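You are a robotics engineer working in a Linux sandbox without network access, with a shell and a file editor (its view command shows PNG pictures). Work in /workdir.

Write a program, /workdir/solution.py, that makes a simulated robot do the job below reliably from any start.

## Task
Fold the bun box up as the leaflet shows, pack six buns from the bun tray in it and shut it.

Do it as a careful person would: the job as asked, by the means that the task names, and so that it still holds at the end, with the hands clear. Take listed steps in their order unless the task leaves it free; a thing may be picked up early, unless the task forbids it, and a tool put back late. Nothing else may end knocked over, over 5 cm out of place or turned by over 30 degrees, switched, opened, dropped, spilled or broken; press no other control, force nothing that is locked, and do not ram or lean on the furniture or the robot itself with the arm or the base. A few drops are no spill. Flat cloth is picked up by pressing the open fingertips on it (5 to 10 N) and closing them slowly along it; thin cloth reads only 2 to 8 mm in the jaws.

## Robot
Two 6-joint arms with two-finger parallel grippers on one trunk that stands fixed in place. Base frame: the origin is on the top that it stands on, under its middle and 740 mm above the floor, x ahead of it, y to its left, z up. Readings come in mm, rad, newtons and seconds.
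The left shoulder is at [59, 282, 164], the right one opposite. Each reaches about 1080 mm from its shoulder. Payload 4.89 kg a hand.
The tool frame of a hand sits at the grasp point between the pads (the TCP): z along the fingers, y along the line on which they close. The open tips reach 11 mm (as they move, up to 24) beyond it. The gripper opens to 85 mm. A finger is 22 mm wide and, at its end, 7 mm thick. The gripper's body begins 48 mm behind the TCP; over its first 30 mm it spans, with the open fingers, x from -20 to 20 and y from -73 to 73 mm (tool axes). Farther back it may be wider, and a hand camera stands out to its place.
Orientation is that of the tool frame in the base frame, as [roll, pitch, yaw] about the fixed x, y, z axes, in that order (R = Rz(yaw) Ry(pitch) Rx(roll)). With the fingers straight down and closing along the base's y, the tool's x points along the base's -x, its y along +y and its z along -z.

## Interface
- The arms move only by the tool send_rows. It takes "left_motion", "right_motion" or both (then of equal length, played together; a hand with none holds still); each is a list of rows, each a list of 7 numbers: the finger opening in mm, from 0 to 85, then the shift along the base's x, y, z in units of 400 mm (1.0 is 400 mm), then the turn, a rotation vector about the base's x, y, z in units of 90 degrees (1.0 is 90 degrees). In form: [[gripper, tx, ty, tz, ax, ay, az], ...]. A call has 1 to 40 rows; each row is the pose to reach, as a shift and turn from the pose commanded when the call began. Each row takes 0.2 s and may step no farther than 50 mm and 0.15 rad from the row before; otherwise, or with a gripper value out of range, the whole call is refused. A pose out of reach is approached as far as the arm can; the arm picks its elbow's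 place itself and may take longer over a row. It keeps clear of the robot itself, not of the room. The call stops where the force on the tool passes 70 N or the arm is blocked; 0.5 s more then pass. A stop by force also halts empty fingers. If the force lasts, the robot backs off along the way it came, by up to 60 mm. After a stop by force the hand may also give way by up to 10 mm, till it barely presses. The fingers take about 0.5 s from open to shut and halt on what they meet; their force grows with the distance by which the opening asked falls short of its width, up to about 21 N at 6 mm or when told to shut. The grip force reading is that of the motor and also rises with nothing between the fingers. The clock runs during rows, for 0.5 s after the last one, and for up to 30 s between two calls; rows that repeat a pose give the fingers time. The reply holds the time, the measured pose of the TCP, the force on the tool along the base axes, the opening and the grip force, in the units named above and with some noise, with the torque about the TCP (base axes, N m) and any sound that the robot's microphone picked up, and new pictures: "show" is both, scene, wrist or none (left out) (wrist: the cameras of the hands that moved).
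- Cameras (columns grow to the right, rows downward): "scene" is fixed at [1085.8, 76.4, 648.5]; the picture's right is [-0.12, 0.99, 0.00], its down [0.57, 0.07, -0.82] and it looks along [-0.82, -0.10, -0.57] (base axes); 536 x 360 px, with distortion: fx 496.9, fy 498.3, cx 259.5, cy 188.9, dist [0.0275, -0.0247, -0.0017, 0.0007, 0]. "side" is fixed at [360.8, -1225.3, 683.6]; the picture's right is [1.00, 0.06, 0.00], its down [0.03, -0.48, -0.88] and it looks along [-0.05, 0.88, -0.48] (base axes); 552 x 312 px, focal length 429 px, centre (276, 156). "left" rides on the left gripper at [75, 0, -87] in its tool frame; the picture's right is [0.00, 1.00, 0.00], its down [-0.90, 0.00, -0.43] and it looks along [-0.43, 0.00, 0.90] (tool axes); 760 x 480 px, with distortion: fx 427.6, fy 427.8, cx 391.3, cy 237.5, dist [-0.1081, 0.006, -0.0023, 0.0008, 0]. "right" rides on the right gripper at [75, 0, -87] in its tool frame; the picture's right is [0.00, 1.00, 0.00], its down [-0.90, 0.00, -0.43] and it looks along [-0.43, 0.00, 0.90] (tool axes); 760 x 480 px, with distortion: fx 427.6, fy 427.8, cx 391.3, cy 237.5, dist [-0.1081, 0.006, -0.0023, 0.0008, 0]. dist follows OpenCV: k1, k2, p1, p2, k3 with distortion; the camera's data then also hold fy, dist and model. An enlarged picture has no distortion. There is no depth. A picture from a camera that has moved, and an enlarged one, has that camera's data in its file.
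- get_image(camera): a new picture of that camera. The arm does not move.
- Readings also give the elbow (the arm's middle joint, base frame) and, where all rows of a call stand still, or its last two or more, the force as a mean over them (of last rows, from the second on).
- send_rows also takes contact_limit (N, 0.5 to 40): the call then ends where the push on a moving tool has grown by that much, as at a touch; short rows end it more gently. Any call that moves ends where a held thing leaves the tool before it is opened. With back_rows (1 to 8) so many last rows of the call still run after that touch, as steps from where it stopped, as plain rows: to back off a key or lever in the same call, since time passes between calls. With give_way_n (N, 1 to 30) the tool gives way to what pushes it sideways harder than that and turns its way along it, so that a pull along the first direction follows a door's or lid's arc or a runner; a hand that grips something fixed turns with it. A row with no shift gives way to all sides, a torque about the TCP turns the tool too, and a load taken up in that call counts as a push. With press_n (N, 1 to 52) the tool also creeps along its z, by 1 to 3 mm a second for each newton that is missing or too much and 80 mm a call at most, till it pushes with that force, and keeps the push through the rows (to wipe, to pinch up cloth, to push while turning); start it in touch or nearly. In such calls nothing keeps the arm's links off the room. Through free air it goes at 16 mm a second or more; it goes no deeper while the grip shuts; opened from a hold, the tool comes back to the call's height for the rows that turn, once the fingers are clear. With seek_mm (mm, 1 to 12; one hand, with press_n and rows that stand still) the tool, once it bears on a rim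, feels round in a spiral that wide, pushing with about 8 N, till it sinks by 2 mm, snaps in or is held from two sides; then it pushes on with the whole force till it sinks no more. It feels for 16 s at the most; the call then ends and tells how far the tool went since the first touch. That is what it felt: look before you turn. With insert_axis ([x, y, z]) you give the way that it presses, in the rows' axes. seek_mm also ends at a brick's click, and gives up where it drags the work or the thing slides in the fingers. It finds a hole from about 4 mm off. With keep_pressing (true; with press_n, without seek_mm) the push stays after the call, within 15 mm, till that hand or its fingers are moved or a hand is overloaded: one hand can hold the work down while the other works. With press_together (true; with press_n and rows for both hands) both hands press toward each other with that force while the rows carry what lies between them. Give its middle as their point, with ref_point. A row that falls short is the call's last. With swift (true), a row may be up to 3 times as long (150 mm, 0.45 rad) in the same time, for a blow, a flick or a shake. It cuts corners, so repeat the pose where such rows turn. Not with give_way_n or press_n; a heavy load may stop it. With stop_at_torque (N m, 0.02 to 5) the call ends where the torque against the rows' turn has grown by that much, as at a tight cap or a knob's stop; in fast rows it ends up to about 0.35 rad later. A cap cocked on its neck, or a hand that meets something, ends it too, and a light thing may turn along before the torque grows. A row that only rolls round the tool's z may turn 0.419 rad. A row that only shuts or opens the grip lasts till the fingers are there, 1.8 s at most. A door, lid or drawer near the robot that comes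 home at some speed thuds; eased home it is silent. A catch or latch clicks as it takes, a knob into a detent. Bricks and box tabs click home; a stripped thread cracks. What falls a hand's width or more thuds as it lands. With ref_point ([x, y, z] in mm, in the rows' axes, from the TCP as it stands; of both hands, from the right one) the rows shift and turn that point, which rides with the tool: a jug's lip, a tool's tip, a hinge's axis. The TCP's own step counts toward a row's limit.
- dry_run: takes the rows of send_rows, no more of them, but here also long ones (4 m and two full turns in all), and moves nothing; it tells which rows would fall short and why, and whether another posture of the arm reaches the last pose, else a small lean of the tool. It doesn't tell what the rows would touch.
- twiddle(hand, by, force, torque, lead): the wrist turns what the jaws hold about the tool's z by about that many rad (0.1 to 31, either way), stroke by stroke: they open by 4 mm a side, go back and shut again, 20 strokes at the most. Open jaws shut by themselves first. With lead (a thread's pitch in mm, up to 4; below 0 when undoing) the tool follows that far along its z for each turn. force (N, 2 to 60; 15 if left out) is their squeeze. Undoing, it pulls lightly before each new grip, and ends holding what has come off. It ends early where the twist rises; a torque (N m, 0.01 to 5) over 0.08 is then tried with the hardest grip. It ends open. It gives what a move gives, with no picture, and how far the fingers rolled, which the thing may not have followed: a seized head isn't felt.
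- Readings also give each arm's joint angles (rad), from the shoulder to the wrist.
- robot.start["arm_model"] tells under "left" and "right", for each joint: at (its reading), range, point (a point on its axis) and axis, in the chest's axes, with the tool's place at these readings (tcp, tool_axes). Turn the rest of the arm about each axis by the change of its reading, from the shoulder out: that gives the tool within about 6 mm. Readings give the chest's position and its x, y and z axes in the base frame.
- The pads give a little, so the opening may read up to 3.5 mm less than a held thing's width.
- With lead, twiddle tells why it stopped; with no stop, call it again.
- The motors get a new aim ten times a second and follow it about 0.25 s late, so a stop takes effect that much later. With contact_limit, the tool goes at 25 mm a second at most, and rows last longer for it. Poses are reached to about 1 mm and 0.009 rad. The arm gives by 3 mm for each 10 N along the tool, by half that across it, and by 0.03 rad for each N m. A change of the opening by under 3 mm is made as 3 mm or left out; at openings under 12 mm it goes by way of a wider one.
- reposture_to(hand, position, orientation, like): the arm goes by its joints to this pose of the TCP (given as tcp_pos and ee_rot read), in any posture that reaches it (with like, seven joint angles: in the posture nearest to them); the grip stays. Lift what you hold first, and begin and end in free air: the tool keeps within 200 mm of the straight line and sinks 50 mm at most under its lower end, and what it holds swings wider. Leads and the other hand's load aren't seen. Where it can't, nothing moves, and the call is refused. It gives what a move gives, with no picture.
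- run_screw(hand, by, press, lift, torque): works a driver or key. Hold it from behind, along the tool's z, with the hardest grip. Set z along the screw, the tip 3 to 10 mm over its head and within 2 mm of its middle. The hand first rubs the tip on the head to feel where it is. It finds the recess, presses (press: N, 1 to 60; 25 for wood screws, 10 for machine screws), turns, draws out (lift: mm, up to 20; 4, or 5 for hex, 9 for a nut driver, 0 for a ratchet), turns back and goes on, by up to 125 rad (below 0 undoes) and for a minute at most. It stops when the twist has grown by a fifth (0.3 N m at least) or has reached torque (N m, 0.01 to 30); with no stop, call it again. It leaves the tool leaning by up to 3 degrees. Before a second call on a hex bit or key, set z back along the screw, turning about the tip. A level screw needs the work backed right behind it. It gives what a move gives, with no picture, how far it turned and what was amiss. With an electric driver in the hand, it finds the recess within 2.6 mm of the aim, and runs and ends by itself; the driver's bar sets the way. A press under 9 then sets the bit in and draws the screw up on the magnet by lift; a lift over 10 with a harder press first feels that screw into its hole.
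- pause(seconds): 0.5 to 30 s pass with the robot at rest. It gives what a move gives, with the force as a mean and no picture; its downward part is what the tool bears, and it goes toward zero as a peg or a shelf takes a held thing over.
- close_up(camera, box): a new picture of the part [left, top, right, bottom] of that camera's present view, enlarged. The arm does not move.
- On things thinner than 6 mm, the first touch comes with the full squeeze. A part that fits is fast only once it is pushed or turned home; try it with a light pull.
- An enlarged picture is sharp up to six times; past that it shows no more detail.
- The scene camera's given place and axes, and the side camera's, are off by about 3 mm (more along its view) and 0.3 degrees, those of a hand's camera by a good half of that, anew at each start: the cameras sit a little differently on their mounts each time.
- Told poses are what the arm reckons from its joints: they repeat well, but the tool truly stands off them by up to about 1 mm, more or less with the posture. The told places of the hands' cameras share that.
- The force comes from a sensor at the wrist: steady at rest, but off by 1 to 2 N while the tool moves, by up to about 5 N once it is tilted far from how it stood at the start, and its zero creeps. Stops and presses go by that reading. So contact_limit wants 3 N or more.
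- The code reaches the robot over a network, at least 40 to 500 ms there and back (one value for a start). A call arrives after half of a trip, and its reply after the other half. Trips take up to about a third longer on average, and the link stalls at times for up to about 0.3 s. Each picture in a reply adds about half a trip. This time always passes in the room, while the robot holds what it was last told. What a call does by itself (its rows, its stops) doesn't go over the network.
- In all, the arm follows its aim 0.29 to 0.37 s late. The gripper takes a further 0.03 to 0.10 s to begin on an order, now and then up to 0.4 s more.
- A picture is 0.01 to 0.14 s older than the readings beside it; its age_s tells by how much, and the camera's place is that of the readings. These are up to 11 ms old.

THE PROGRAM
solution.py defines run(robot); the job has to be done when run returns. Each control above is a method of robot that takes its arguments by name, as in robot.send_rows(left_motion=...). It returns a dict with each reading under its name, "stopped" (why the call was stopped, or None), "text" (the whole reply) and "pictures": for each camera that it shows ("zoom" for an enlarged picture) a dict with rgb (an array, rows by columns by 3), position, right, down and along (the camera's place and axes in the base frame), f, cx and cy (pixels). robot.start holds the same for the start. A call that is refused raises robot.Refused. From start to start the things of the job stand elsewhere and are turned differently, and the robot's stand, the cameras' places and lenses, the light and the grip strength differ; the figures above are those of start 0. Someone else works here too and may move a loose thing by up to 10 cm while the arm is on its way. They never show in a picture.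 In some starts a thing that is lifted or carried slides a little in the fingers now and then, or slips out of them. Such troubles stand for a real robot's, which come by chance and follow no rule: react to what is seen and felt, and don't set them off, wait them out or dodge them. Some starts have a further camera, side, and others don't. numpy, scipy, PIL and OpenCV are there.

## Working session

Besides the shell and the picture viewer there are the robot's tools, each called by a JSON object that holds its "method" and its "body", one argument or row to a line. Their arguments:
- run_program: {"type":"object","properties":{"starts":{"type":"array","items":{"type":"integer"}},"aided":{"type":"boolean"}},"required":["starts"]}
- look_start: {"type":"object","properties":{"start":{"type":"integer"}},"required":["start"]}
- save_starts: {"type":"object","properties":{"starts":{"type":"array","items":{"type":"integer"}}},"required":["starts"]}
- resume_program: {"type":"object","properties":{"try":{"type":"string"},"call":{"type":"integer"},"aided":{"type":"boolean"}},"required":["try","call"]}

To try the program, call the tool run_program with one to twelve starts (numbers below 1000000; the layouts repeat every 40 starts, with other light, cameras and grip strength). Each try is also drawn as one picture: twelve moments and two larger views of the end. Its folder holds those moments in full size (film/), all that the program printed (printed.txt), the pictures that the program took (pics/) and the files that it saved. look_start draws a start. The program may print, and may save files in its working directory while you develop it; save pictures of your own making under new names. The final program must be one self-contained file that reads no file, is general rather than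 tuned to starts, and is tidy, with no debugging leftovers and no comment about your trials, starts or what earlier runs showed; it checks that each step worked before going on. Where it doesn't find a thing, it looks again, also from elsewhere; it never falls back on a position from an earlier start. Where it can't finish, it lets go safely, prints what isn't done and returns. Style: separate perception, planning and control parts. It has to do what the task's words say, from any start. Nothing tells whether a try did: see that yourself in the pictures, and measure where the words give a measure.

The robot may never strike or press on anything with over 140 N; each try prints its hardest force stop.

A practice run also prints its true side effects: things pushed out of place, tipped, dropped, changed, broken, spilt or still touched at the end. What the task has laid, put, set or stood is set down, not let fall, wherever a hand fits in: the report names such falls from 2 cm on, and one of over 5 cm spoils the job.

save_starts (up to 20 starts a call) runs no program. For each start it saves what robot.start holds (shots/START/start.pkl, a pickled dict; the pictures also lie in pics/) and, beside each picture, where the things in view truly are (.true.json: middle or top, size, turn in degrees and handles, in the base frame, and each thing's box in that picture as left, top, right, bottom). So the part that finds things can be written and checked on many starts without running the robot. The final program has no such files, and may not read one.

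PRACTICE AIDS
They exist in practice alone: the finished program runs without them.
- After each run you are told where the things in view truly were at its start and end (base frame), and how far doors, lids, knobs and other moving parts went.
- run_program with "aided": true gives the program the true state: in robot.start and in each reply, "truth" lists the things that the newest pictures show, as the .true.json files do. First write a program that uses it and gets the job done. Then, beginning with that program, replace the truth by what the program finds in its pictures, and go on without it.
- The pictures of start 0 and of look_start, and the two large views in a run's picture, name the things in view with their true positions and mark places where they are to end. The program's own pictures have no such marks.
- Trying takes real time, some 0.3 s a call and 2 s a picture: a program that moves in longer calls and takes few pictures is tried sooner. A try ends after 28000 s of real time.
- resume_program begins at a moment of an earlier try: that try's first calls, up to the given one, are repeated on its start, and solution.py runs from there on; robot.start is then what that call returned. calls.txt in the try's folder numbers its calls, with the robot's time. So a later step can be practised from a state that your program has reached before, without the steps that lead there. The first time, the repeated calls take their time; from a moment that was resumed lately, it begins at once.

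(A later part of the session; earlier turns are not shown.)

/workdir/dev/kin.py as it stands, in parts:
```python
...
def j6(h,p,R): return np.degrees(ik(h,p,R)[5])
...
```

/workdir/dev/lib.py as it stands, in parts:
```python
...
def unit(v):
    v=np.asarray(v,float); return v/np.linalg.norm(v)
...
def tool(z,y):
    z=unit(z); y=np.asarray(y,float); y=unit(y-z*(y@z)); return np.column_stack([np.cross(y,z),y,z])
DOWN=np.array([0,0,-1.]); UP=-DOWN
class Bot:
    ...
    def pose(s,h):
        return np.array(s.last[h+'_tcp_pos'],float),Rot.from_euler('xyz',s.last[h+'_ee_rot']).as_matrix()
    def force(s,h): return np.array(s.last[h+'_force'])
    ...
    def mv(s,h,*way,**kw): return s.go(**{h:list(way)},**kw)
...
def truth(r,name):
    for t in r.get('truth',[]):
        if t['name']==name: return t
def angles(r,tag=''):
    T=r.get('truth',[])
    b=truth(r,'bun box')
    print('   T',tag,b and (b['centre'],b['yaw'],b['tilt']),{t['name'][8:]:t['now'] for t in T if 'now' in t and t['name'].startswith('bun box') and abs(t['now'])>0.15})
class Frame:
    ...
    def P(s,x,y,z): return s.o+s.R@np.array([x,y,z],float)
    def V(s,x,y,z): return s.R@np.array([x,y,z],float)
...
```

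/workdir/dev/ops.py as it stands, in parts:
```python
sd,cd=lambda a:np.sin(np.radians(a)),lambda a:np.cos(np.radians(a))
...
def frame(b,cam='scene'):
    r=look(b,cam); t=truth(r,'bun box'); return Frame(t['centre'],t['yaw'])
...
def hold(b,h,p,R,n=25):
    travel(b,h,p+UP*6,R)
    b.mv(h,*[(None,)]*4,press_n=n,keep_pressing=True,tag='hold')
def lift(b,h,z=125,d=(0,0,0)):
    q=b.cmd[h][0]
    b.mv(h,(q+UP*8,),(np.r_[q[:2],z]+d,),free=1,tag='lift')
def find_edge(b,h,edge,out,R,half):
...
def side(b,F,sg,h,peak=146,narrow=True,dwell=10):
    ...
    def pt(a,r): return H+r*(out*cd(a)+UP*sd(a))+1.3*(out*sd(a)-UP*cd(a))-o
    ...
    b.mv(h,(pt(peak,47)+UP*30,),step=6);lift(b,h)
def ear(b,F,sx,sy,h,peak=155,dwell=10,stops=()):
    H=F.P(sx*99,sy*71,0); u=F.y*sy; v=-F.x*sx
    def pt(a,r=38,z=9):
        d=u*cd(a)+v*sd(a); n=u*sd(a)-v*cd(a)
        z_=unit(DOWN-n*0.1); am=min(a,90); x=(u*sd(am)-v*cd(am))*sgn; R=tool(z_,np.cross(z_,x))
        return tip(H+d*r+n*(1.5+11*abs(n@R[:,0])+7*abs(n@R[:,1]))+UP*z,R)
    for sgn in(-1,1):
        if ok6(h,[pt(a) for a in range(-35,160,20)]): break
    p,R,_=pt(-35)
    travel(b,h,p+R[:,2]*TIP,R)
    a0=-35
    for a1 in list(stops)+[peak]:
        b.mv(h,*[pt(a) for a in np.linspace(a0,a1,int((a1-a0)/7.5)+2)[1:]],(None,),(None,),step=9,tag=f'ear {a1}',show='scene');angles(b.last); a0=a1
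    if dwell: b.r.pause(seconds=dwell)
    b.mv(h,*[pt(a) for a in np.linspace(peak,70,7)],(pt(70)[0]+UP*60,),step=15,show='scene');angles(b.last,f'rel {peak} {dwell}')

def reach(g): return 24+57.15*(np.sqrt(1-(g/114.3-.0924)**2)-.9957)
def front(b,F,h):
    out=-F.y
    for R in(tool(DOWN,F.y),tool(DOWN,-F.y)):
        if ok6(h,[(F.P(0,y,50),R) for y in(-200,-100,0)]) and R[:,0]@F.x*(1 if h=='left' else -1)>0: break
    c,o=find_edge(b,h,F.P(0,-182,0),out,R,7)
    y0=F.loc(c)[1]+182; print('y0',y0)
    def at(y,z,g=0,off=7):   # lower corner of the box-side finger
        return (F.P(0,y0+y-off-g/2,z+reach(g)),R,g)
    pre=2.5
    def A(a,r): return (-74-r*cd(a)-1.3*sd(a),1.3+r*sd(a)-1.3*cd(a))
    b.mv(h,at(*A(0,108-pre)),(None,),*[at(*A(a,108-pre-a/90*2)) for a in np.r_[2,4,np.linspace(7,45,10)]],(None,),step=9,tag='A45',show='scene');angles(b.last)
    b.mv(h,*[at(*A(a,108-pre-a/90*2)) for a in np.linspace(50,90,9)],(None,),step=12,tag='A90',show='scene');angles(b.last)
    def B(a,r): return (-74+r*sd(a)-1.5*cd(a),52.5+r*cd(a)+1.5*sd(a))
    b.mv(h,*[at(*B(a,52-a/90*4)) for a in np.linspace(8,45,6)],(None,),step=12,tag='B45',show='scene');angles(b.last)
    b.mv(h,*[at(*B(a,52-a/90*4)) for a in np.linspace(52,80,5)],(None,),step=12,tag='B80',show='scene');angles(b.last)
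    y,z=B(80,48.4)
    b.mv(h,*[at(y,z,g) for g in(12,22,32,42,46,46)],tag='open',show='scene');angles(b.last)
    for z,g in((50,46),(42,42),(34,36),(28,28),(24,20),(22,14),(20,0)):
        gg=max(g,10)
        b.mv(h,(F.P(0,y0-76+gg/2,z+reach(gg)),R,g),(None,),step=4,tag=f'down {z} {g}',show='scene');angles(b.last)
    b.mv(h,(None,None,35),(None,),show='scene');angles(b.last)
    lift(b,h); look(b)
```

{"method": "resume_program", "body": {
  "try": "018_start6",
  "call": 40,
  "aided": true
}}

```text
start 6: the program ran to its end; ended at 253 s after 36 calls; force stops 5, the hardest at 75 N; side effects: none; picture: runs/019_start6/film.png
truly, at the start (base frame, mm): bun box middle [335.0, -95.0, 2.0], turned 91.0 degrees; bun middle [320.0, 281.0, 18.0], turned -164.0 degrees; bun box inside top [334.0, -95.0, 3.0], turned 91.0 degrees; bun middle [261.0, 168.0, 18.0], turned 129.0 degrees; bun middle [148.0, 226.0, 18.0], turned -72.0 degrees; bun middle [234.0, 254.0, 18.0], turned 62.0 degrees; bun middle [347.0, 195.0, 18.0], turned -97.0 degrees; bun middle [176.0, 140.0, 18.0], turned -5.0 degrees; bun box right front ear middle [433.0, 32.0, 2.0], turned to -0.0 degrees (shut 90.0, open 0.0); bun box wall top middle [464.0, -92.0, 2.0], turned to -0.0 degrees (shut 90.0, open 0.0); bun box inner wall middle [492.0, -92.0, 2.0], turned to -0.0 degrees (shut 90.0, open 0.0); bun box front wall middle [435.0, -93.0, 2.0], turned to -0.0 degrees (shut 90.0, open 0.0); bun box right side middle [333.0, 29.0, 2.0], turned to 0.0 degrees (shut 90.0, open 0.0); bun box left front ear middle [438.0, -217.0, 2.0], turned to -0.0 degrees (shut 90.0, open 0.0); bun box right back ear middle [233.0, 27.0, 2.0], turned to 0.0 degrees (shut 90.0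, open 0.0); bun box back wall middle [236.0, -97.0, 2.0], turned to -0.0 degrees (shut 90.0, open 0.0)
truly, at the end (base frame, mm): bun box middle [309.0, -79.0, 2.0], turned 93.0 degrees; bun middle [320.0, 281.0, 18.0], turned -164.0 degrees; bun box inside top [307.0, -79.0, 3.0], turned 93.0 degrees; bun middle [261.0, 168.0, 18.0], turned 129.0 degrees; bun middle [148.0, 226.0, 18.0], turned -72.0 degrees; bun middle [234.0, 254.0, 18.0], turned 62.0 degrees; bun middle [347.0, 195.0, 18.0], turned -97.0 degrees; bun middle [176.0, 140.0, 18.0], turned -5.0 degrees; bun box inner wall middle [398.0, -74.0, 73.0], turned to 7.1 degrees (shut 90.0, open 0.0); bun box wall top middle [410.0, -73.0, 48.0], turned to 51.3 degrees (shut 90.0, open 0.0); bun box left side middle [316.0, -200.0, 16.0], turned to 32.5 degrees (shut 90.0, open 0.0); bun box front wall middle [397.0, -74.0, 23.0], turned to 56.2 degrees (shut 90.0, open 0.0); bun box back wall middle [209.0, -85.0, 2.0], turned to 0.0 degrees (shut 90.0, open 0.0); bun box left back ear middle [217.0, -206.0, 14.0], turned to -2.9 degrees (shut 90.0, open 0.0); bun box right front ear middle [375.0, -3.0, 29.0], turned to 91.4 degrees (shut 90.0, open 0.0); bun box right back ear middle [235.0, -11.0, 29.0], turned to 91.8 degrees (shut 90.0, open 0.0)
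truly, parts that move: bun box right front ear turns from 90 (shut) to 0 (open) degrees: -0 at the start, -5.2 to 153.4 on the way, 91.4 at the end; bun box wall top turns from 90 (shut) to 0 (open) degrees: -0 at the start, -0 to 86.8 on the way, 51.3 at the end; bun box inner wall turns from 90 (shut) to 0 (open) degrees: -0 at the start, -0 to 20.1 on the way, 7.1 at the end; bun box front wall turns from 90 (shut) to 0 (open) degrees: -0 at the start, -0 to 99.8 on the way, 56.2 at the end; bun box right side turns from 90 (shut) to 0 (open) degrees: 0 at the start, 0 to 87 on the way, 77.7 at the end; bun box left front ear turns from 90 (shut) to 0 (open) degrees: -0 at the start, -7.7 to -0 on the way, -2.4 at the end; bun box right back ear turns from 90 (shut) to 0 (open) degrees: 0 at the start, -5.2 to 155.1 on the way, 91.8 at the end; bun box back wall turns from 90 (shut) to 0 (open) degrees: -0 at the start, -0.2 to 0.2 on the way, 0 at the end
```

```bash
cd /workdir && cat $(./last)/log.txt | cut -c1-250
```

```text
   T scene ([337.0, -94.0, 2.0], 91.0, 0) {'left side': 84.9, 'right back ear': 92.4, 'left back ear': -7.7, 'left front ear': -7.7, 'right side': 79.9}
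[150|76] lift r p[ 338.7 -279.   116.1] err [-2.  -0.1 -8.9] 0.3deg F[-0.3, 0.2, 0.0] O[-0.2, -0.3, -0.2] gap 0.0/27.5  
[152|77] travel l p[337.5 -35.2  34.6] err [1.5 0.2 4.9] 0.5deg F[0.7, 3.2, 13.3] O[0.0, 0.2, -0.4] gap 0.0/25.9  
[154|79] hold l p[337.5 -36.1  34.6] err [ 0.  -0.9  0. ] 0.4deg F[-1.8, 4.8, 24.9] O[-0.4, 0.6, -0.2] gap 0.0/26.4  
[159|85] travel r p[ 434.9 -226.1   72.9] err [ 2.  -0.8 40. ] 0.4deg F[-0.6, -0.5, 2.6] O[-1.0, 1.0, 2.7] gap 0.0/26.8 stopped in row 20 (right hand): the force on the tool passed its limit at 70 N (the readin 
[166|92] ear 152 r p[ 382.9 -161.2   31.8] err [ 0.2 -0.2 -1.1] 0.3deg F[-0.2, 0.3, -0.6] O[0.1, 0.3, 0.1] gap 0.0/27.1  
   T  ([331.0, -86.0, 2.0], 95.0, 0) {'right side': 78.0, 'left side': 32.4, 'right front ear': 91.0, 'left front ear': -2.4, 'right back ear': 92.1, 'front wall': 0.5, 'back wall': -0.2}
[179|103]  r p[ 435.6 -161.2   92.3] err [-0.5 -0.6 -0.6] 0.1deg F[-0.1, 0.1, -1.0] O[0.1, 0.5, 0.0] gap 0.0/27.7  
   T rel 152 10 ([331.0, -86.0, 2.0], 95.0, 0) {'right side': 78.0, 'right front ear': 91.0, 'right back ear': 92.1, 'left front ear': -2.4, 'front wall': 0.5, 'back wall': -0.2, 'left side': 32.4}
[180|104] lift r p[ 435.6 -161.   124.3] err [-0.5 -0.4 -0.7] 0.1deg F[-0.5, -0.3, -0.9] O[0.1, 0.4, -0.1] gap 0.0/27.0  
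[186|109] travel r p[ 246.  -228.8   33.5] err [ 0.3 -0.2  0.6] 0.1deg F[0.2, 0.2, 1.3] O[0.1, 0.3, 0.1] gap 0.0/24.6  
[192|115] ear 152 r p[ 293.4 -161.9   32.2] err [-0.2  0.6 -0.7] 0.2deg F[-0.2, 0.5, -0.2] O[0.1, 0.5, 0.2] gap 0.0/27.3  
   T  ([330.0, -80.0, 2.0], 94.0, 0) {'left side': 30.4, 'right side': 78.0, 'right front ear': 91.0, 'left back ear': -2.3, 'right back ear': 92.1, 'front wall': 0.4}
[206|127]  r p[ 239.8 -164.2   92.2] err [-0.5 -0.1 -0.7] 0.2deg F[0.3, 0.2, -0.7] O[0.1, 0.3, 0.1] gap 0.0/27.2  
   T rel 152 10 ([330.0, -80.0, 2.0], 94.0, 0) {'right side': 78.0, 'right front ear': 91.0, 'right back ear': 92.1, 'left back ear': -2.3, 'front wall': 0.4, 'left side': 30.4}
[207|128] lift r p[ 241.1 -243.7  123.9] err [-0.6  0.4 -1.1] 0.5deg F[-0.3, 0.4, -0.5] O[0.1, 0.5, 0.1] gap 0.0/27.4  
[209|130] lift l p[487.1  26.7 125. ] err [0.7 0.2 0. ] 0.1deg F[-0.1, 0.6, 0.0] O[-0.3, 0.7, -0.4] gap 0.0/26.3  
[214|134] travel r p[ 295.8 -127.7   30.4] err [0.6 0.6 0.8] 0.5deg F[0.7, 0.8, -0.3] O[0.0, 0.7, 0.0] gap 0.0/27.3  
[215|136] hold r p[ 296.2 -127.5   27.8] err [ 0.4  0.2 -2.6] 0.3deg F[-7.1, -2.9, 21.7] O[-0.2, 0.6, 0.1] gap 0.0/24.0  
   T scene ([336.0, -77.0, 2.0], 94.0, 0) {'left side': 31.8, 'left back ear': -2.3, 'right front ear': 73.7, 'right back ear': 92.0, 'front wall': 0.4}
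[219|141] travel l p[531.3 -63.8  28.1] err [-0.2 -0.5  0.1] 0.3deg F[-0.6, 0.1, 0.2] O[-5.3, -1.4, 24.0] gap 0.0/26.6  
[220|142] table l p[531.9 -63.4  22. ] err [ 0.4 -0.1  0.5] 0.1deg F[0.0, 0.4, 0.3] O[-5.0, -1.2, 24.1] gap 0.0/26.1  
[222|144] edge l p[521.8 -63.9  22.5] err [5.9 0.6 0.5] 0.1deg F[0.9, 0.7, 0.1] O[-5.2, -1.4, 24.0] gap 0.0/26.5 stopped in row 8 (left hand): the force on the tool changed by as much as was asked; the c 
   edge found -2.7387896556766322 -2.0
y0 2.7387896556766975
[226|149] A45 l p[488.4 -66.3  97.7] err [-0.3  0.  -0.6] 0.3deg F[1.1, 1.2, -1.3] O[-4.7, -1.1, 23.6] gap 0.0/26.4  
   T  ([336.0, -77.0, 2.0], 94.0, 0) {'inner wall': 8.1, 'wall top': 9.3, 'back wall': 0.2, 'left side': 31.8, 'left back ear': -2.2, 'front wall': 38.3, 'right front ear': 73.7, 'right back ear': 92.0}
[229|153] A90 l p[415.3 -71.3 128.5] err [-0.1  0.2 -0.3] 0.3deg F[1.5, 0.8, 0.2] O[-4.8, -1.2, 23.9] gap 0.0/26.0  
   T  ([336.0, -77.0, 2.0], 94.0, 0) {'inner wall': 7.0, 'wall top': 7.8, 'back wall': 0.2, 'left side': 31.8, 'left back ear': -2.2, 'front wall': 83.8, 'right front ear': 88.0, 'right back ear': 92.0}
[231|156] B45 l p[379.9 -73.9 114.9] err [0. 0. 2.] 0.1deg F[0.1, 1.4, 6.2] O[-4.8, -1.2, 24.1] gap 0.0/26.2  
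   T  ([336.0, -77.0, 1.0], 94.0, 0) {'inner wall': 13.6, 'wall top': 17.5, 'back wall': 0.2, 'left side': 31.9, 'front wall': 97.6, 'left back ear': -2.3, 'right front ear': 135.6, 'right back ear': 92.0}
[233|159] B80 l p[366.3 -75.2  88.5] err [-0.4 -0.3  2.1] 0.2deg F[-0.2, -0.7, 4.5] O[-4.3, -1.0, 23.6] gap 0.0/26.3  
   T  ([336.0, -77.0, 1.0], 94.0, 0) {'inner wall': 13.5, 'wall top': 53.6, 'front wall': 98.8, 'back wall': 0.2, 'left side': 31.9, 'left back ear': -2.3, 'right front ear': 137.0, 'right side': 74.8}
[235|162] open l p[389.4 -73.3  85.1] err [-0.3 -0.1  1.3] 0.3deg F[-1.7, -0.2, 4.3] O[-4.5, -0.8, 23.9] gap 46.7/1.1  
   T  ([336.0, -77.0, 1.0], 94.0, 0) {'inner wall': 10.5, 'wall top': 56.5, 'front wall': 99.6, 'back wall': 0.2, 'left side': 31.9, 'left back ear': -2.3, 'right front ear': 135.8, 'right back ear': 92.0}
[237|164] down 50 46 l p[384.5 -73.6  79. ] err [-1.6 -0.1  7.6] 1.0deg F[-6.9, 3.7, 20.7] O[-4.0, -1.0, 23.5] gap 49.2/7.4  
   T  ([336.0, -77.0, 1.0], 94.0, 0) {'inner wall': 14.4, 'wall top': 58.1, 'front wall': 99.8, 'back wall': 0.2, 'left side': 31.9, 'left back ear': -2.3, 'right front ear': 141.1, 'right side': 75.5}
[239|167] down 42 42 l p[386.1 -73.6  77.4] err [-2.  -0.2 13.4] 1.5deg F[-10.8, 5.5, 34.3] O[-3.2, -0.8, 23.3] gap 46.0/11.6  
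   T  ([337.0, -77.0, 1.0], 94.0, 0) {'inner wall': 17.0, 'wall top': 59.9, 'front wall': 98.8, 'back wall': 0.2, 'left side': 31.9, 'left back ear': -2.3, 'right front ear': 144.3, 'right side': 77.7}
[241|170] down 34 36 l p[388.3 -73.7  77.2] err [-2.8 -0.6 20.4] 2.4deg F[-15.1, 7.7, 51.5] O[-3.9, -4.0, 25.7] gap 40.9/15.1  
   T  ([337.0, -77.0, 1.0], 94.0, 0) {'wall top': 60.8, 'inner wall': 20.1, 'front wall': 97.7, 'back wall': 0.2, 'left side': 31.9, 'left back ear': -2.3, 'right front ear': 147.0, 'right back ear': 92.0}
[242|172] down 28 28 l p[387.6 -74.2  79.7] err [-7.5 -1.3 28.1] 3.4deg F[1.1, 1.7, 6.5] O[0.2, 0.9, 2.5] gap 25.6/1.6 stopped in row 3 (left hand): the force on the tool passed its limit at 72 N (the readings 
   T  ([337.0, -77.0, 2.0], 94.0, 0) {'inner wall': 16.2, 'wall top': 64.9, 'front wall': 96.1, 'left side': 32.1, 'left back ear': -2.4, 'right front ear': 142.2, 'right back ear': 92.0}
[245|175] down 24 20 l p[395.2 -73.8  77.6] err [-3.9 -1.2 29.5] 0.8deg F[0.5, 1.0, 6.1] O[0.4, 0.7, 0.8] gap 19.6/0.0 stopped in row 10 (left hand): the force on the tool passed its limit at 75 N (the reading 
   T  ([338.0, -77.0, 2.0], 94.0, 0) {'wall top': 83.1, 'inner wall': 9.8, 'front wall': 89.7, 'left side': 32.2, 'right front ear': 131.9, 'left back ear': -2.4, 'right back ear': 92.0}
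[247|179] down 22 14 l p[399.2 -73.7  77.3] err [-2.9 -1.3 31.1] 1.1deg F[-0.1, 1.6, 7.1] O[0.4, 0.4, 0.6] gap 13.1/0.1 stopped in row 10 (left hand): the force on the tool passed its limit at 75 N (the reading 
   T  ([338.0, -77.0, 2.0], 94.0, 0) {'wall top': 85.5, 'inner wall': 8.9, 'front wall': 89.7, 'left side': 32.2, 'right front ear': 105.8, 'left back ear': -2.5, 'right back ear': 92.0}
[250|182] down 20 0 l p[403.8 -74.2  78.3] err [-0.3 -2.  34.1] 0.4deg F[0.3, 1.9, 6.5] O[0.5, 0.8, 0.0] gap 0.0/27.8 stopped in row 10 (left hand): the force on the tool passed its limit at 75 N (the reading 
   T  ([335.0, -77.0, 2.0], 94.0, 0) {'wall top': 86.8, 'inner wall': 6.5, 'front wall': 85.9, 'back wall': -0.2, 'left side': 32.4, 'right front ear': 89.3, 'left back ear': -2.8, 'right back ear': 91.9}
[252|185]  l p[403.7 -74.3  80.5] err [-0.1 -0.1  2.2] 0.2deg F[0.7, 0.4, 2.8] O[0.5, 0.7, 0.1] gap 34.8/0.1  
   T  ([323.0, -78.0, 2.0], 94.0, 0) {'wall top': 70.3, 'inner wall': 7.3, 'front wall': 90.6, 'left side': 32.5, 'right front ear': 94.2, 'left back ear': -2.5, 'right back ear': 91.8}
[253|186] lift l p[403.2 -74.  122.7] err [-0.6  0.2 -2.3] 0.1deg F[0.0, 0.4, 0.3] O[0.3, 0.8, -0.2] gap 34.8/0.1  
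   T scene ([309.0, -79.0, 2.0], 93.0, 0) {'inner wall': 7.1, 'wall top': 51.3, 'left side': 32.5, 'front wall': 56.2, 'left back ear': -2.9, 'right front ear': 91.4, 'right back ear': 91.8}
```

```bash
cd /workdir && ls runs/019_start6/pics | grep png | tr '\n' ' ' && cat tmp/mont.py && cd runs/019_start6/pics && python - <<'E'
import cv2,glob,numpy as np
f=sorted(glob.glob('*_scene.png'))[-17:]
f=[f[i] for i in(0,4,5,6,7,8,9,12,16)]
t=[]
for k in f:
    im=cv2.imread(k); im=cv2.resize(im[130:330,180:420],None,fx=2,fy=2,interpolation=cv2.INTER_CUBIC); cv2.putText(im,k,(5,15),0,.5,(0,255,255)); t.append(im)
cv2.imwrite('/workdir/tmp/m.png',np.vstack([np.hstack(t[i:i+3]) for i in(0,3,6)]))
E
```

```text
056_scene.png 057_scene.png 063_scene.png 066_scene.png 069_scene.png 072_scene.png 077_scene.png 081_scene.png 082_scene.png 083_scene.png 084_scene.png 085_scene.png 086_scene.png 087_scene.png 088_scene.png 089_scene.png 090_scene.png 091_scene.png 092_scene.png 093_scene.png 095_scene.png import sys, cv2, numpy as np
def mont(files, out, cols=3, scale=1.0, labels=None):
    ims=[]
    for i,f in enumerate(files):
        im=cv2.imread(f) if isinstance(f,str) else f.copy()
        if scale!=1: im=cv2.resize(im,None,fx=scale,fy=scale,interpolation=cv2.INTER_AREA if scale<1 else cv2.INTER_CUBIC)
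        cv2.putText(im,str(labels[i] if labels else i),(4,16),0,0.55,(0,255,255),2)
        ims.append(im)
    H=max(i.shape[0] for i in ims);W=max(i.shape[1] for i in ims)
    rows=(len(ims)+cols-1)//cols
    M=np.zeros((rows*H,cols*W,3),np.uint8)
    for k,im in enumerate(ims):
        M[k//cols*H:k//cols*H+im.shape[0],k%cols*W:k%cols*W+im.shape[1]]=im
    cv2.imwrite(out,M)
if __name__=='__main__':
    fs=sys.argv[4:]
    mont(fs,sys.argv[1],int(sys.argv[2]),float(sys.argv[3]),[f.split('/')[-1][:-4] for f in fs])
```

View /workdir/tmp/m.png

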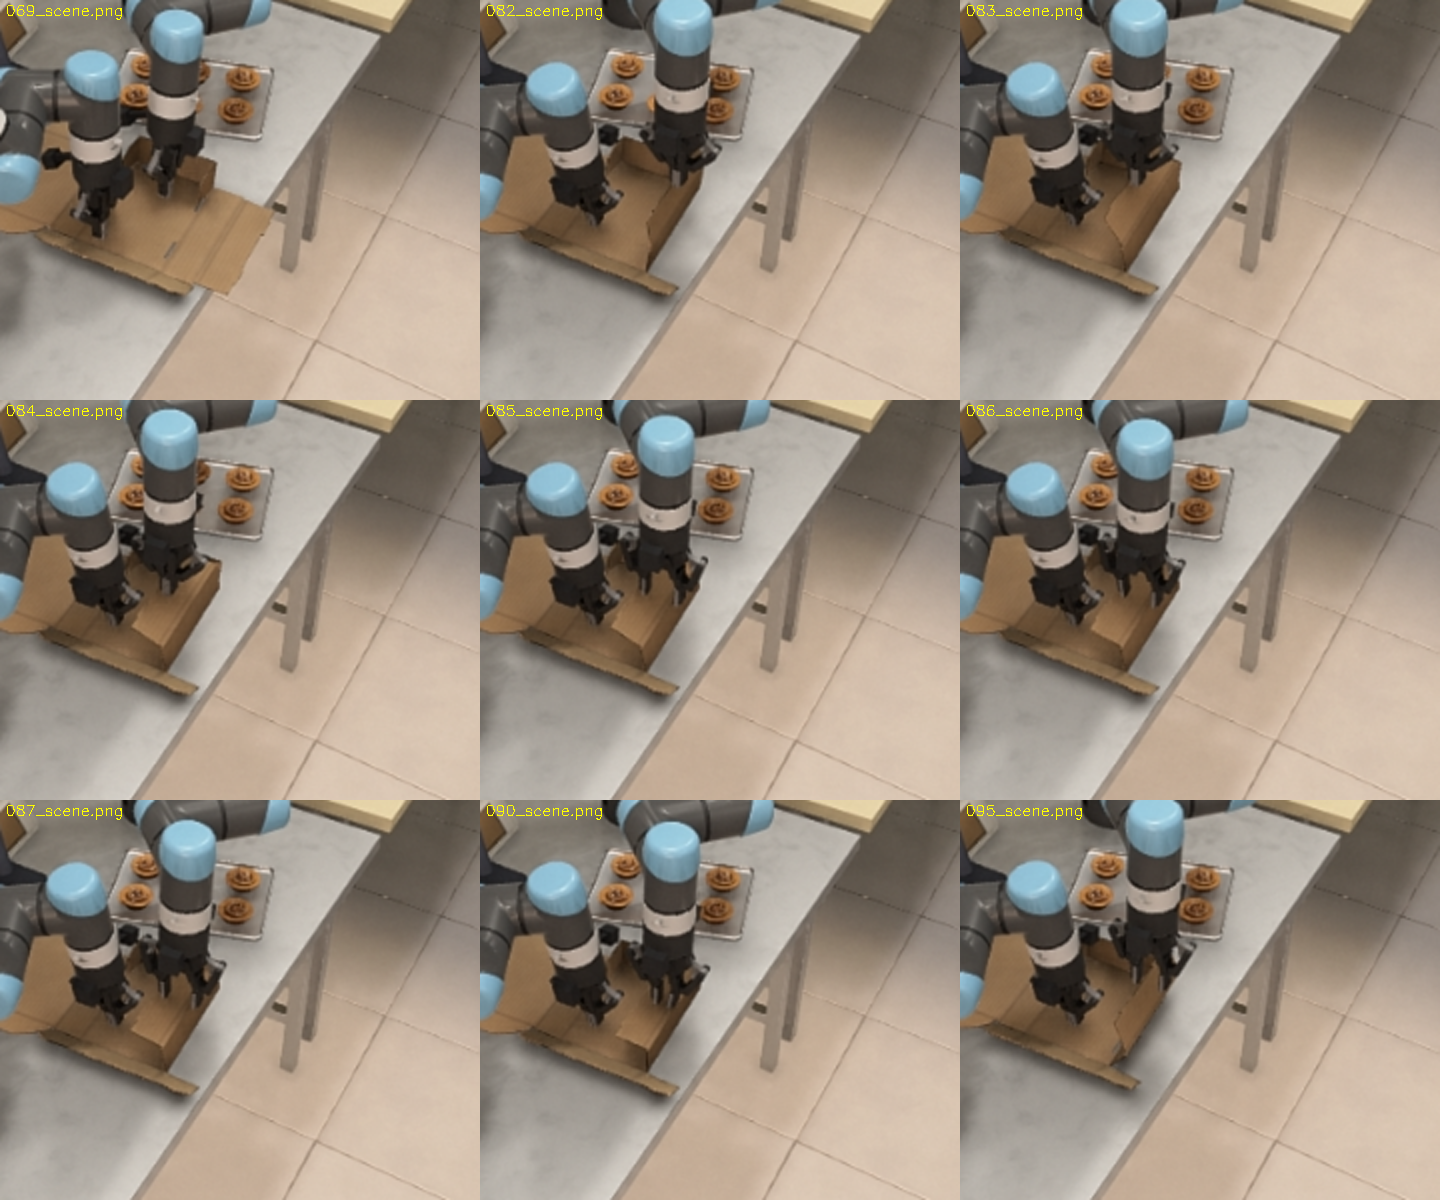

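```bash
cd /workdir
python - <<'E'
s=open('/workdir/dev/ops.py').read()
s=s.replace("b.mv(h,(q+UP*8,),(np.r_[q[:2],z]+d,),free=1,tag='lift')","b.mv(h,(q+UP*8,),(np.r_[q[:2],max(z,q[2])],),(np.r_[q[:2],max(z,q[2])]+d,),free=1,tag='lift')")
s=s.replace("def ear(b,F,sx,sy,h,peak=155,dwell=10,stops=()):","def ear(b,F,sx,sy,h,peak=155,dwell=10,stops=(),a0=-35):")
s=s.replace("range(-35,160,20)","range(a0,160,20)").replace("pt(-35)","pt(a0)").replace("    a0=-35\n","").replace("am=min(a,90)","am=np.clip(a,-20,90)")
s=s.replace("def front(b,F,h):","def front(b,F,h):\n    pass\ndef front(b,F,h):")
s=s.replace("""(None,),step=4,tag=f'down {z} {g}',show='scene');angles(b.last)
""","""(None,),step=4,tag=f'down {z} {g}',show='scene');angles(b.last)
        if b.force(h)[2]>30: break
""")
s+='''
def holder(b,F,h,x,y,away,n=25):
    z=unit(DOWN-unit(away)*0.15); p=F.P(x,y,0)
    Rs=[tool(z,F.y),tool(z,-F.y)]; Rs.sort(key=lambda R:-R[:,0]@away)
    hold(b,h,p,[R for R in Rs if abs(j6(h,p,R))<165][0],n)
'''
open('/workdir/dev/ops.py','w').write(s)
E
cat > dev/e7.py <<'E'
def run(robot):
    b=Bot(robot)
    t=truth(robot.start,'bun box'); F=Frame(t['centre'],t['yaw'])
    b.mv('right',(F.P(-170,0,200),))
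    holder(b,F,'left',55,0,F.x)
    side(b,F,-1,'right',160,dwell=10)
    F=frame(b)
    lift(b,'left',d=F.x*100)
    holder(b,F,'right',-50,0,-F.x)
    side(b,F,1,'left',160,dwell=10)
    F=frame(b)
    ear(b,F,1,-1,'left',144,a0=-62,stops=(0,60)); lift(b,'left')
    ear(b,F,1,1,'left',144,a0=-62); lift(b,'left',d=F.x*60)
    lift(b,'right',d=-F.x*100)
    F=frame(b)
    holder(b,F,'left',45,0,F.x)
    ear(b,F,-1,-1,'right',144,a0=-62); lift(b,'right')
    ear(b,F,-1,1,'right',144,a0=-62); lift(b,'right',d=-F.x*80)
    lift(b,'left',d=F.V(60,-150,0))
    F=frame(b)
    holder(b,F,'right',-30,25,F.V(-1,1,0))
    F=frame(b)
    front(b,F,'left')
E
./mk dev/lib.py dev/kin.py dev/ops.py dev/e7.py
```

```text
(no output)
```

{"method": "run_program", "body": {
  "starts": [6],
  "aided": true
}}

```text
start 6: the program ran to its end; ended at 234 s after 74 calls; force stops 0; side effects: bun box is still touched; picture: runs/020_start6/film.png
truly, at the start (base frame, mm): bun box middle [335.0, -95.0, 2.0], turned 91.0 degrees; bun middle [320.0, 281.0, 18.0], turned -164.0 degrees; bun box inside top [334.0, -95.0, 3.0], turned 91.0 degrees; bun middle [261.0, 168.0, 18.0], turned 129.0 degrees; bun middle [148.0, 226.0, 18.0], turned -72.0 degrees; bun middle [234.0, 254.0, 18.0], turned 62.0 degrees; bun middle [347.0, 195.0, 18.0], turned -97.0 degrees; bun middle [176.0, 140.0, 18.0], turned -5.0 degrees; bun box right front ear middle [433.0, 32.0, 2.0], turned to -0.0 degrees (shut 90.0, open 0.0); bun box wall top middle [464.0, -92.0, 2.0], turned to -0.0 degrees (shut 90.0, open 0.0); bun box inner wall middle [492.0, -92.0, 2.0], turned to -0.0 degrees (shut 90.0, open 0.0); bun box front wall middle [435.0, -93.0, 2.0], turned to -0.0 degrees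 (shut 90.0, open 0.0); bun box right side middle [333.0, 29.0, 2.0], turned to 0.0 degrees (shut 90.0, open 0.0); bun box left front ear middle [438.0, -217.0, 2.0], turned to -0.0 degrees (shut 90.0, open 0.0); bun box right back ear middle [233.0, 27.0, 2.0], turned to 0.0 degrees (shut 90.0, open 0.0); bun box back wall middle [236.0, -97.0, 2.0], turned to -0.0 degrees (shut 90.0, open 0.0)
truly, at the end (base frame, mm): bun box middle [339.0, -96.0, 1.0], turned 91.0 degrees; bun middle [320.0, 281.0, 18.0], turned -164.0 degrees; bun box inside top [337.0, -96.0, 3.0], turned 91.0 degrees; bun middle [261.0, 168.0, 18.0], turned 129.0 degrees; bun middle [148.0, 226.0, 18.0], turned -72.0 degrees; bun middle [234.0, 254.0, 18.0], turned 62.0 degrees; bun middle [347.0, 195.0, 18.0], turned -97.0 degrees; bun middle [176.0, 140.0, 18.0], turned -5.0 degrees; bun box left back ear middle [267.0, -168.0, 27.0], turned to 85.2 degrees (shut 90.0, open 0.0); bun box inner wall middle [423.0, -93.0, 64.0], turned to 33.4 degrees (shut 90.0, open 0.0); bun box left side middle [341.0, -194.0, 27.0], turned to 90.7 degrees (shut 90.0, open 0.0); bun box back wall middle [239.0, -98.0, 2.0], turned to 0.2 degrees (shut 90.0, open 0.0); bun box wall top middle [443.0, -93.0, 45.0], turned to 55.6 degrees (shut 90.0, open 0.0); bun box front wall middle [428.0, -93.0, 22.0], turned to 51.8 degrees (shut 90.0, open 0.0); bun box left front ear middle [412.0, -163.0, 27.0], turned to 87.9 degrees (shut 90.0, open 0.0); bun box right back ear middle [264.0, -27.0, 27.0], turned to 86.8 degrees (shut 90.0, open 0.0)
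truly, parts that move: bun box right front ear turns from 90 (shut) to 0 (open) degrees: -0 at the start, -63.9 to 144.7 on the way, 89.5 at the end; bun box wall top turns from 90 (shut) to 0 (open) degrees: -0 at the start, -0 to 98.2 on the way, 55.6 at the end; bun box inner wall turns from 90 (shut) to 0 (open) degrees: -0 at the start, -0.2 to 64.5 on the way, 33.4 at the end; bun box front wall turns from 90 (shut) to 0 (open) degrees: -0 at the start, -0 to 90.5 on the way, 51.8 at the end; bun box right side turns from 90 (shut) to 0 (open) degrees: 0 at the start, 0 to 156.3 on the way, 88.7 at the end; bun box left front ear turns from 90 (shut) to 0 (open) degrees: -0 at the start, -59.3 to 147.1 on the way, 87.9 at the end; bun box right back ear turns from 90 (shut) to 0 (open) degrees: 0 at the start, -63.8 to 145.9 on the way, 86.8 at the end; bun box back wall turns from 90 (shut) to 0 (open) degrees: -0 at the start, -0 to 0.2 on the way, 0.2 at the end
```

```bash
cd /workdir && cat $(./last)/log.txt | grep -v -e travel -e ' lift ' | cut -c1-230
```

```text
[2|2]  r p[ 337.8 -264.7  199.3] err [-0.2  0.3 -0.7] 0.3deg F[-0.2, 0.8, -0.8] O[-0.2, -0.2, 0.1] gap 85.1/0.1  
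[8|8] hold l p[333.9 -37.   27.5] err [-0.3 -0.6 -2.3] 0.5deg F[-2.5, 8.6, 22.4] O[-0.1, 0.7, -0.9] gap 0.0/23.5  
[13|16] table r p[ 338.8 -262.7   24.4] err [0.9 0.3 2.9] 0.0deg F[0.3, 0.6, -0.9] O[-3.1, 8.7, 25.1] gap 0.0/27.3 stopped in row 3 (right hand): the force on the tool changed by as much as was asked; the  
[15|19] edge r p[ 338.3 -256.8   24.3] err [ -0.2 -10.1  -0.1] 0.1deg F[0.5, -1.1, -0.2] O[-2.8, 7.6, 24.7] gap 0.0/23.8 stopped in row 6 (right hand): the force on the tool changed by as much as was asked; the  
   edge found 0.832950017547139 0.3999999999999986
[21|30] arc r p[ 336.7 -164.7   48.8] err [ 0.  -2.1  5.8] 1.4deg F[-3.7, -7.1, 14.5] O[-2.1, 3.9, 21.2] gap 0.0/23.9  
   T  ([336.0, -96.0, 1.0], 91.0, 0) {'left side': 152.0, 'left back ear': -44.3, 'left front ear': -44.4}
[33|45]  r p[ 336.5 -162.5   72.7] err [-0.2  0.1 -0.3] 0.1deg F[-0.1, 0.4, -1.1] O[-1.5, 4.9, 23.7] gap 0.0/27.6  
   T scene ([336.0, -96.0, 2.0], 91.0, 0) {'left side': 92.1, 'left back ear': -32.6}
[45|59] hold r p[ 337.2 -149.3   27.9] err [-0.2  0.3 -1.5] 0.5deg F[-4.6, -4.1, 23.6] O[0.3, 0.0, 0.1] gap 0.0/24.2  
[49|63] table l p[333.3  71.6  23.7] err [ 0.2 -0.4  2.2] 0.1deg F[0.0, -0.1, 0.3] O[-4.1, -3.6, 23.3] gap 0.0/26.5 stopped in row 3 (left hand): the force on the tool changed by as much as was asked; the c 
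[50|65] edge l p[333.7  64.9  23.9] err [0.1 9.3 0.2] 0.0deg F[-0.4, 1.2, -0.2] O[-3.8, -3.1, 23.2] gap 0.0/24.2 stopped in row 6 (left hand): the force on the tool changed by as much as was asked; the c 
   edge found -0.08436531453090229 -0.3000000000000007
[57|74] arc l p[335.6 -30.4  50.6] err [ 0.3 -1.1  8.3] 0.5deg F[-0.7, 0.5, 18.7] O[-3.9, -3.9, 23.5] gap 0.0/24.0  
   T  ([336.0, -96.0, 1.0], 91.0, 0) {'right side': 150.9, 'left side': 92.0, 'right front ear': -40.2, 'right back ear': -40.1, 'left back ear': -32.5, 'left front ear': -32.6}
[69|90]  l p[334.8 -29.1  72.4] err [-0.5  0.2  0.1] 0.2deg F[-0.4, 0.3, -0.1] O[-3.2, -2.9, 23.6] gap 0.0/26.1  
   T scene ([336.0, -95.0, 2.0], 91.0, 0) {'left side': 92.0, 'right side': 92.9, 'left back ear': -32.5, 'left front ear': -32.5, 'right back ear': -35.0}
[81|109] ear 0 l p[443.7  21.3  32.3] err [ 0.7  0.6 -0.6] 0.1deg F[-0.4, 0.5, 0.5] O[-3.7, -3.0, 23.5] gap 0.0/26.1  
   T  ([337.0, -95.0, 2.0], 91.0, 0) {'right front ear': -0.8, 'left side': 92.0, 'right side': 92.6, 'left back ear': -32.5, 'left front ear': -32.5}
[84|114] ear 60 l p[438.2 -18.9  32.6] err [ 0.7  0.8 -0.3] 0.2deg F[0.7, 0.8, 0.3] O[-3.5, -3.1, 23.4] gap 0.0/26.0  
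   T  ([337.0, -95.0, 2.0], 91.0, 0) {'right front ear': 58.1, 'left side': 92.0, 'right side': 92.2, 'left back ear': -32.5, 'left front ear': -32.5}
[88|121] ear 144 l p[385.4 -30.   33.2] err [0.9 0.4 0.3] 0.2deg F[0.9, -1.0, 0.4] O[-3.3, -2.7, 23.5] gap 0.0/26.4  
   T  ([337.0, -95.0, 2.0], 91.0, 0) {'right front ear': 144.7, 'left side': 92.0, 'right side': 90.5, 'left back ear': -32.5, 'left front ear': -32.5}
[101|139]  l p[432.7 -24.5  93.1] err [-0.   0.4  0.2] 0.2deg F[-0.4, 0.4, -0.3] O[-2.6, -2.1, 23.3] gap 0.0/26.1  
   T rel 144 10 ([337.0, -95.0, 2.0], 91.0, 0) {'left side': 92.0, 'right front ear': 86.1, 'left back ear': -32.5, 'left front ear': -32.5, 'right side': 90.2}
[115|162] ear 144 l p[285.5 -32.2  32.7] err [ 0.2 -0.1 -0.2] 0.4deg F[-1.1, -0.7, 1.7] O[-2.1, -1.9, 25.7] gap 0.0/26.5  
   T  ([337.0, -95.0, 2.0], 91.0, 0) {'right back ear': 145.9, 'left side': 92.0, 'right side': 90.3, 'left back ear': -32.5, 'left front ear': -32.5, 'right front ear': 86.1}
[129|181]  l p[236.6 -27.9  92.5] err [-0.3  0.5 -0.4] 0.2deg F[-0.1, 0.2, -0.4] O[-1.6, -1.4, 25.7] gap 0.0/25.9  
   T rel 144 10 ([337.0, -95.0, 2.0], 91.0, 0) {'left side': 92.0, 'right back ear': 86.9, 'left back ear': -32.5, 'left front ear': -32.5, 'right side': 88.7}
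   T scene ([337.0, -95.0, 2.0], 91.0, 0) {'left side': 92.0, 'right back ear': 86.9, 'left back ear': -32.5, 'left front ear': -32.5, 'right side': 88.7}
[137|194] hold l p[337.1 -46.9  27.4] err [ 0.4 -0.5 -1.9] 0.5deg F[-3.4, 7.5, 23.2] O[-0.3, 0.2, -0.2] gap 0.0/23.6  
[152|221] ear 144 r p[ 388.4 -158.    33.4] err [ 0.7 -0.1  0.5] 0.2deg F[0.4, 0.4, 1.2] O[-2.1, 5.1, 23.0] gap 0.0/27.4  
   T  ([337.0, -95.0, 2.0], 91.0, 0) {'left front ear': 147.1, 'right side': 88.7, 'left side': 93.4, 'right front ear': 86.1, 'right back ear': 86.8}
[165|245]  r p[ 436.4 -161.8   93.1] err [ 0.3 -0.2  0.2] 0.4deg F[-0.7, 0.0, -0.6] O[-2.6, 5.9, 25.6] gap 0.0/27.3  
   T rel 144 10 ([337.0, -96.0, 2.0], 91.0, 0) {'right side': 88.7, 'left front ear': 87.6, 'right front ear': 86.0, 'right back ear': 86.8, 'left side': 91.2}
[179|274] ear 144 r p[ 288.7 -159.7   33.2] err [ 0.2 -0.1  0.3] 0.1deg F[-0.6, 0.7, 1.7] O[-2.0, 4.5, 25.1] gap 0.0/27.4  
   T  ([337.0, -96.0, 2.0], 91.0, 0) {'left back ear': 143.6, 'right side': 88.7, 'left side': 91.9, 'right front ear': 86.0, 'right back ear': 86.8, 'left front ear': 87.6}
[192|293]  r p[ 239.6 -164.7   92.8] err [-0.7  0.4 -0.1] 0.4deg F[0.3, 0.3, -0.2] O[-1.7, 3.9, 25.5] gap 0.0/27.4  
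   T rel 144 10 ([337.0, -96.0, 2.0], 91.0, 0) {'right side': 88.7, 'left back ear': 85.2, 'right front ear': 86.0, 'right back ear': 86.8, 'left side': 90.9, 'left front ear': 87.6}
   T scene ([337.0, -96.0, 2.0], 91.0, 0) {'right front ear': 86.0, 'left back ear': 85.2, 'left side': 90.9, 'right side': 88.7}
[201|307] hold r p[ 311.  -128.6   27.4] err [ 0.9  0.5 -3.3] 0.4deg F[-7.4, -3.5, 24.0] O[0.0, 0.3, 0.1] gap 0.0/23.8  
   T scene ([338.0, -96.0, 2.0], 91.0, 0) {'left back ear': 85.2, 'left side': 90.9, 'left front ear': 87.6, 'right back ear': 86.8, 'right front ear': 86.0, 'right side': 88.7}
[204|315] table l p[534.6 -92.6  21.2] err [ 0.6 -0.  -0.3] 0.1deg F[-0.8, 0.4, 0.4] O[-6.3, -2.8, 24.0] gap 0.0/26.7  
[207|320] edge l p[524.4 -92.6  21.3] err [5.8 0.3 0.1] 0.0deg F[1.2, 0.2, 0.3] O[-6.1, -2.9, 23.9] gap 0.0/26.2 stopped in row 8 (left hand): the force on the tool changed by as much as was asked; the c 
   edge found -2.5690514409619127 -2.8000000000000007
y0 2.5690514409618856
[210|328] A45 l p[491.3 -93.4  97.6] err [ 0.1 -0.1 -0.7] 0.5deg F[0.9, 0.8, -1.4] O[-5.7, -2.6, 23.6] gap 0.0/26.5  
   T  ([338.0, -96.0, 2.0], 91.0, 0) {'inner wall': 8.2, 'left back ear': 85.2, 'wall top': 9.4, 'left side': 90.9, 'front wall': 37.9, 'left front ear': 87.6, 'right back ear': 86.8}
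[213|333] A90 l p[417.7 -94.2 128.4] err [-0.   0.4 -0.4] 0.4deg F[1.4, 0.5, 0.5] O[-5.2, -2.1, 23.6] gap 0.0/25.8  
   T  ([338.0, -96.0, 2.0], 91.0, 0) {'inner wall': 6.9, 'left back ear': 85.2, 'left side': 90.8, 'wall top': 7.6, 'front wall': 83.8, 'left front ear': 89.3, 'right back ear': 86.8}
[215|337] B45 l p[382.1 -95.2 113.7] err [-0.   0.   0.8] 0.5deg F[2.3, 0.8, 2.8] O[-5.5, -2.1, 23.4] gap 0.0/26.2  
   T  ([338.0, -96.0, 1.0], 91.0, 0) {'inner wall': 13.7, 'left back ear': 85.2, 'wall top': 31.1, 'left side': 90.8, 'front wall': 90.5, 'left front ear': 90.1, 'right back ear': 86.8}
[217|342] B80 l p[370.  -95.1  90.2] err [1.  0.4 3.8] 0.9deg F[3.6, 3.1, 10.2] O[-7.4, -2.0, 24.6] gap 0.0/26.3  
   T  ([338.0, -96.0, 1.0], 91.0, 0) {'inner wall': 13.2, 'wall top': 62.5, 'left back ear': 85.2, 'left side': 90.8, 'front wall': 90.5, 'back wall': 0.2, 'left front ear': 90.0, 'right front ear': 90.0}
[219|346] open l p[391.  -94.9  84.2] err [-1.   0.2  0.4] 0.6deg F[-1.4, 0.0, 3.0] O[-4.8, -1.7, 25.9] gap 46.4/1.3  
   T  ([338.0, -96.0, 1.0], 91.0, 0) {'inner wall': 10.1, 'wall top': 76.0, 'left back ear': 85.2, 'front wall': 85.1, 'left side': 90.8, 'left front ear': 89.4, 'right front ear': 89.2}
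[221|349] down 50 46 l p[388.8 -95.1  74.7] err [0.4 0.  3.3] 0.5deg F[-0.3, 3.6, 9.2] O[-3.2, -0.6, 22.6] gap 46.7/1.8  
   T  ([338.0, -96.0, 1.0], 91.0, 0) {'inner wall': 9.9, 'wall top': 85.5, 'front wall': 86.2, 'left back ear': 85.2, 'left side': 90.8, 'left front ear': 89.4, 'right front ear': 89.3}
[223|353] down 42 42 l p[393.7 -95.1  73.3] err [ 3.3 -0.   9.3] 1.1deg F[-1.0, 0.6, 5.1] O[-3.6, -0.8, 24.9] gap 42.4/0.5 stopped in row 3 (left hand): the held thing left the tool; the commanded pose is now the  
   T  ([338.0, -96.0, 1.0], 91.0, 0) {'wall top': 89.0, 'inner wall': 6.9, 'front wall': 89.7, 'left back ear': 85.2, 'left side': 90.7, 'left front ear': 89.6, 'right front ear': 89.6}
[224|356] down 34 36 l p[395.  -95.2  75.3] err [ 1.6 -0.2 18.5] 1.4deg F[1.1, -0.3, 2.7] O[-3.4, -0.8, 25.1] gap 35.9/0.0 stopped in row 1 (left hand): the held thing left the tool; the commanded pose is now the  
   T  ([338.0, -96.0, 1.0], 91.0, 0) {'wall top': 87.3, 'inner wall': 6.4, 'front wall': 90.5, 'left back ear': 85.2, 'left side': 90.7, 'left front ear': 90.0, 'right front ear': 90.0}
[226|361] down 28 28 l p[399.1 -95.6  55.7] err [ 1.7 -0.6  4.1] 0.5deg F[5.3, -0.1, 12.1] O[-3.6, -0.8, 25.0] gap 29.6/5.8  
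   T  ([338.0, -96.0, 1.0], 91.0, 0) {'wall top': 98.2, 'inner wall': 38.7, 'front wall': 90.5, 'left back ear': 85.2, 'left side': 90.7, 'left front ear': 90.5, 'right front ear': 90.0}
[228|364] down 24 20 l p[402.6 -95.4  51.1] err [ 1.2 -0.5  3. ] 0.3deg F[3.5, -0.4, 8.8] O[-3.7, -1.0, 25.1] gap 21.7/5.4  
   T  ([338.0, -96.0, 1.0], 91.0, 0) {'wall top': 97.8, 'inner wall': 54.7, 'front wall': 90.5, 'left back ear': 85.2, 'left front ear': 90.1, 'left side': 90.7, 'right front ear': 90.0}
[229|367] down 22 14 l p[404.3 -95.6  51.2] err [-0.1 -0.8  5. ] 0.2deg F[0.2, 1.6, 13.1] O[-3.8, -0.5, 25.1] gap 18.8/20.1  
   T  ([338.0, -96.0, 1.0], 91.0, 0) {'wall top': 97.0, 'inner wall': 61.3, 'front wall': 89.6, 'left back ear': 85.2, 'left front ear': 89.6, 'left side': 90.7, 'right front ear': 89.6}
[230|369] down 20 0 l p[405.5 -95.5  51.2] err [-0.9 -0.7  7. ] 0.5deg F[-2.9, 3.1, 19.0] O[-3.8, -0.7, 24.9] gap 18.1/33.9  
   T  ([338.0, -96.0, 1.0], 91.0, 0) {'wall top': 95.6, 'inner wall': 64.5, 'front wall': 88.8, 'left back ear': 85.2, 'left front ear': 89.6, 'left side': 90.7, 'right front ear': 89.5, 'back wall': 0.2}
[232|374]  l p[405.3 -95.4  51.7] err [-1.1 -0.6  7.5] 1.1deg F[-3.5, 0.0, 1.7] O[-3.5, -0.8, 25.0] gap 35.1/1.4  
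   T  ([338.0, -96.0, 1.0], 91.0, 0) {'wall top': 90.7, 'inner wall': 51.3, 'front wall': 88.0, 'left back ear': 85.2, 'left front ear': 89.5, 'left side': 90.7, 'right front ear': 89.5, 'back wall': 0.2}
   T scene ([339.0, -96.0, 1.0], 91.0, 0) {'left back ear': 85.2, 'inner wall': 33.4, 'left side': 90.7, 'back wall': 0.2, 'wall top': 55.6, 'front wall': 51.8, 'left front ear': 87.9, 'right back ear': 86.8}
```

```bash
cd /workdir
tail -16 runs/020_start6/calls.txt | tr '\n' ';'
cat > dev/e8.py <<'E'
def run(robot):
    b=Bot(robot); h='left'
    F=frame(b); R=b.pose(h)[1]; R=tool(DOWN,F.y*np.sign(R[:,1]@F.y))
    def at(th,r=38,yo=-76.,dz=0,g=None):
        y=-67+r*cd(th)+1.5*sd(th); z=52.5-r*sd(th)+1.5*cd(th); gg=y-yo
        return (F.P(0,(y+yo)/2,z+dz+reach(gg)),R,gg if g is None else g)
    def do(tag,*way):
        for _ in range(4):
            b.mv(h,*way,(None,),step=4,tag=tag,show='scene')
            if not b.last['stopped'] or 'left the tool' not in b.last['stopped']: break
            way=way[-1:]
        angles(b.last)
    do('-5',at(-5,yo=-82))
    do('20',at(5,yo=-82),at(12,yo=-81),at(20,yo=-79))
    do('45',at(30,yo=-77),at(38),at(45))
    do('62',at(54),at(62))
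    do('70',at(70))
    do('shut',at(80,g=0),(None,),(None,))
    do('up2',at(85,dz=3,g=0),(None,),(None,))
    do('up4',at(90,dz=6,g=0),(None,),(None,))
    do('up4',at(90,dz=3,g=0),(None,),(None,))
    do('open',(None,None,25))
E
./mk dev/lib.py dev/kin.py dev/ops.py dev/e8.py
```

```text
59 206.7 s send_rows;60 210.4 s send_rows;61 213.1 s send_rows;62 215.3 s send_rows;63 217.2 s send_rows;64 219.2 s send_rows;65 220.9 s send_rows;66 222.7 s send_rows;67 223.7 s send_rows;68 225.9 s send_rows;69 227.8 s send_rows;70 229.0 s send_rows;71 230.1 s send_rows;72 232.3 s send_rows;73 233.8 s send_rows;74 233.9 s get_image;
```

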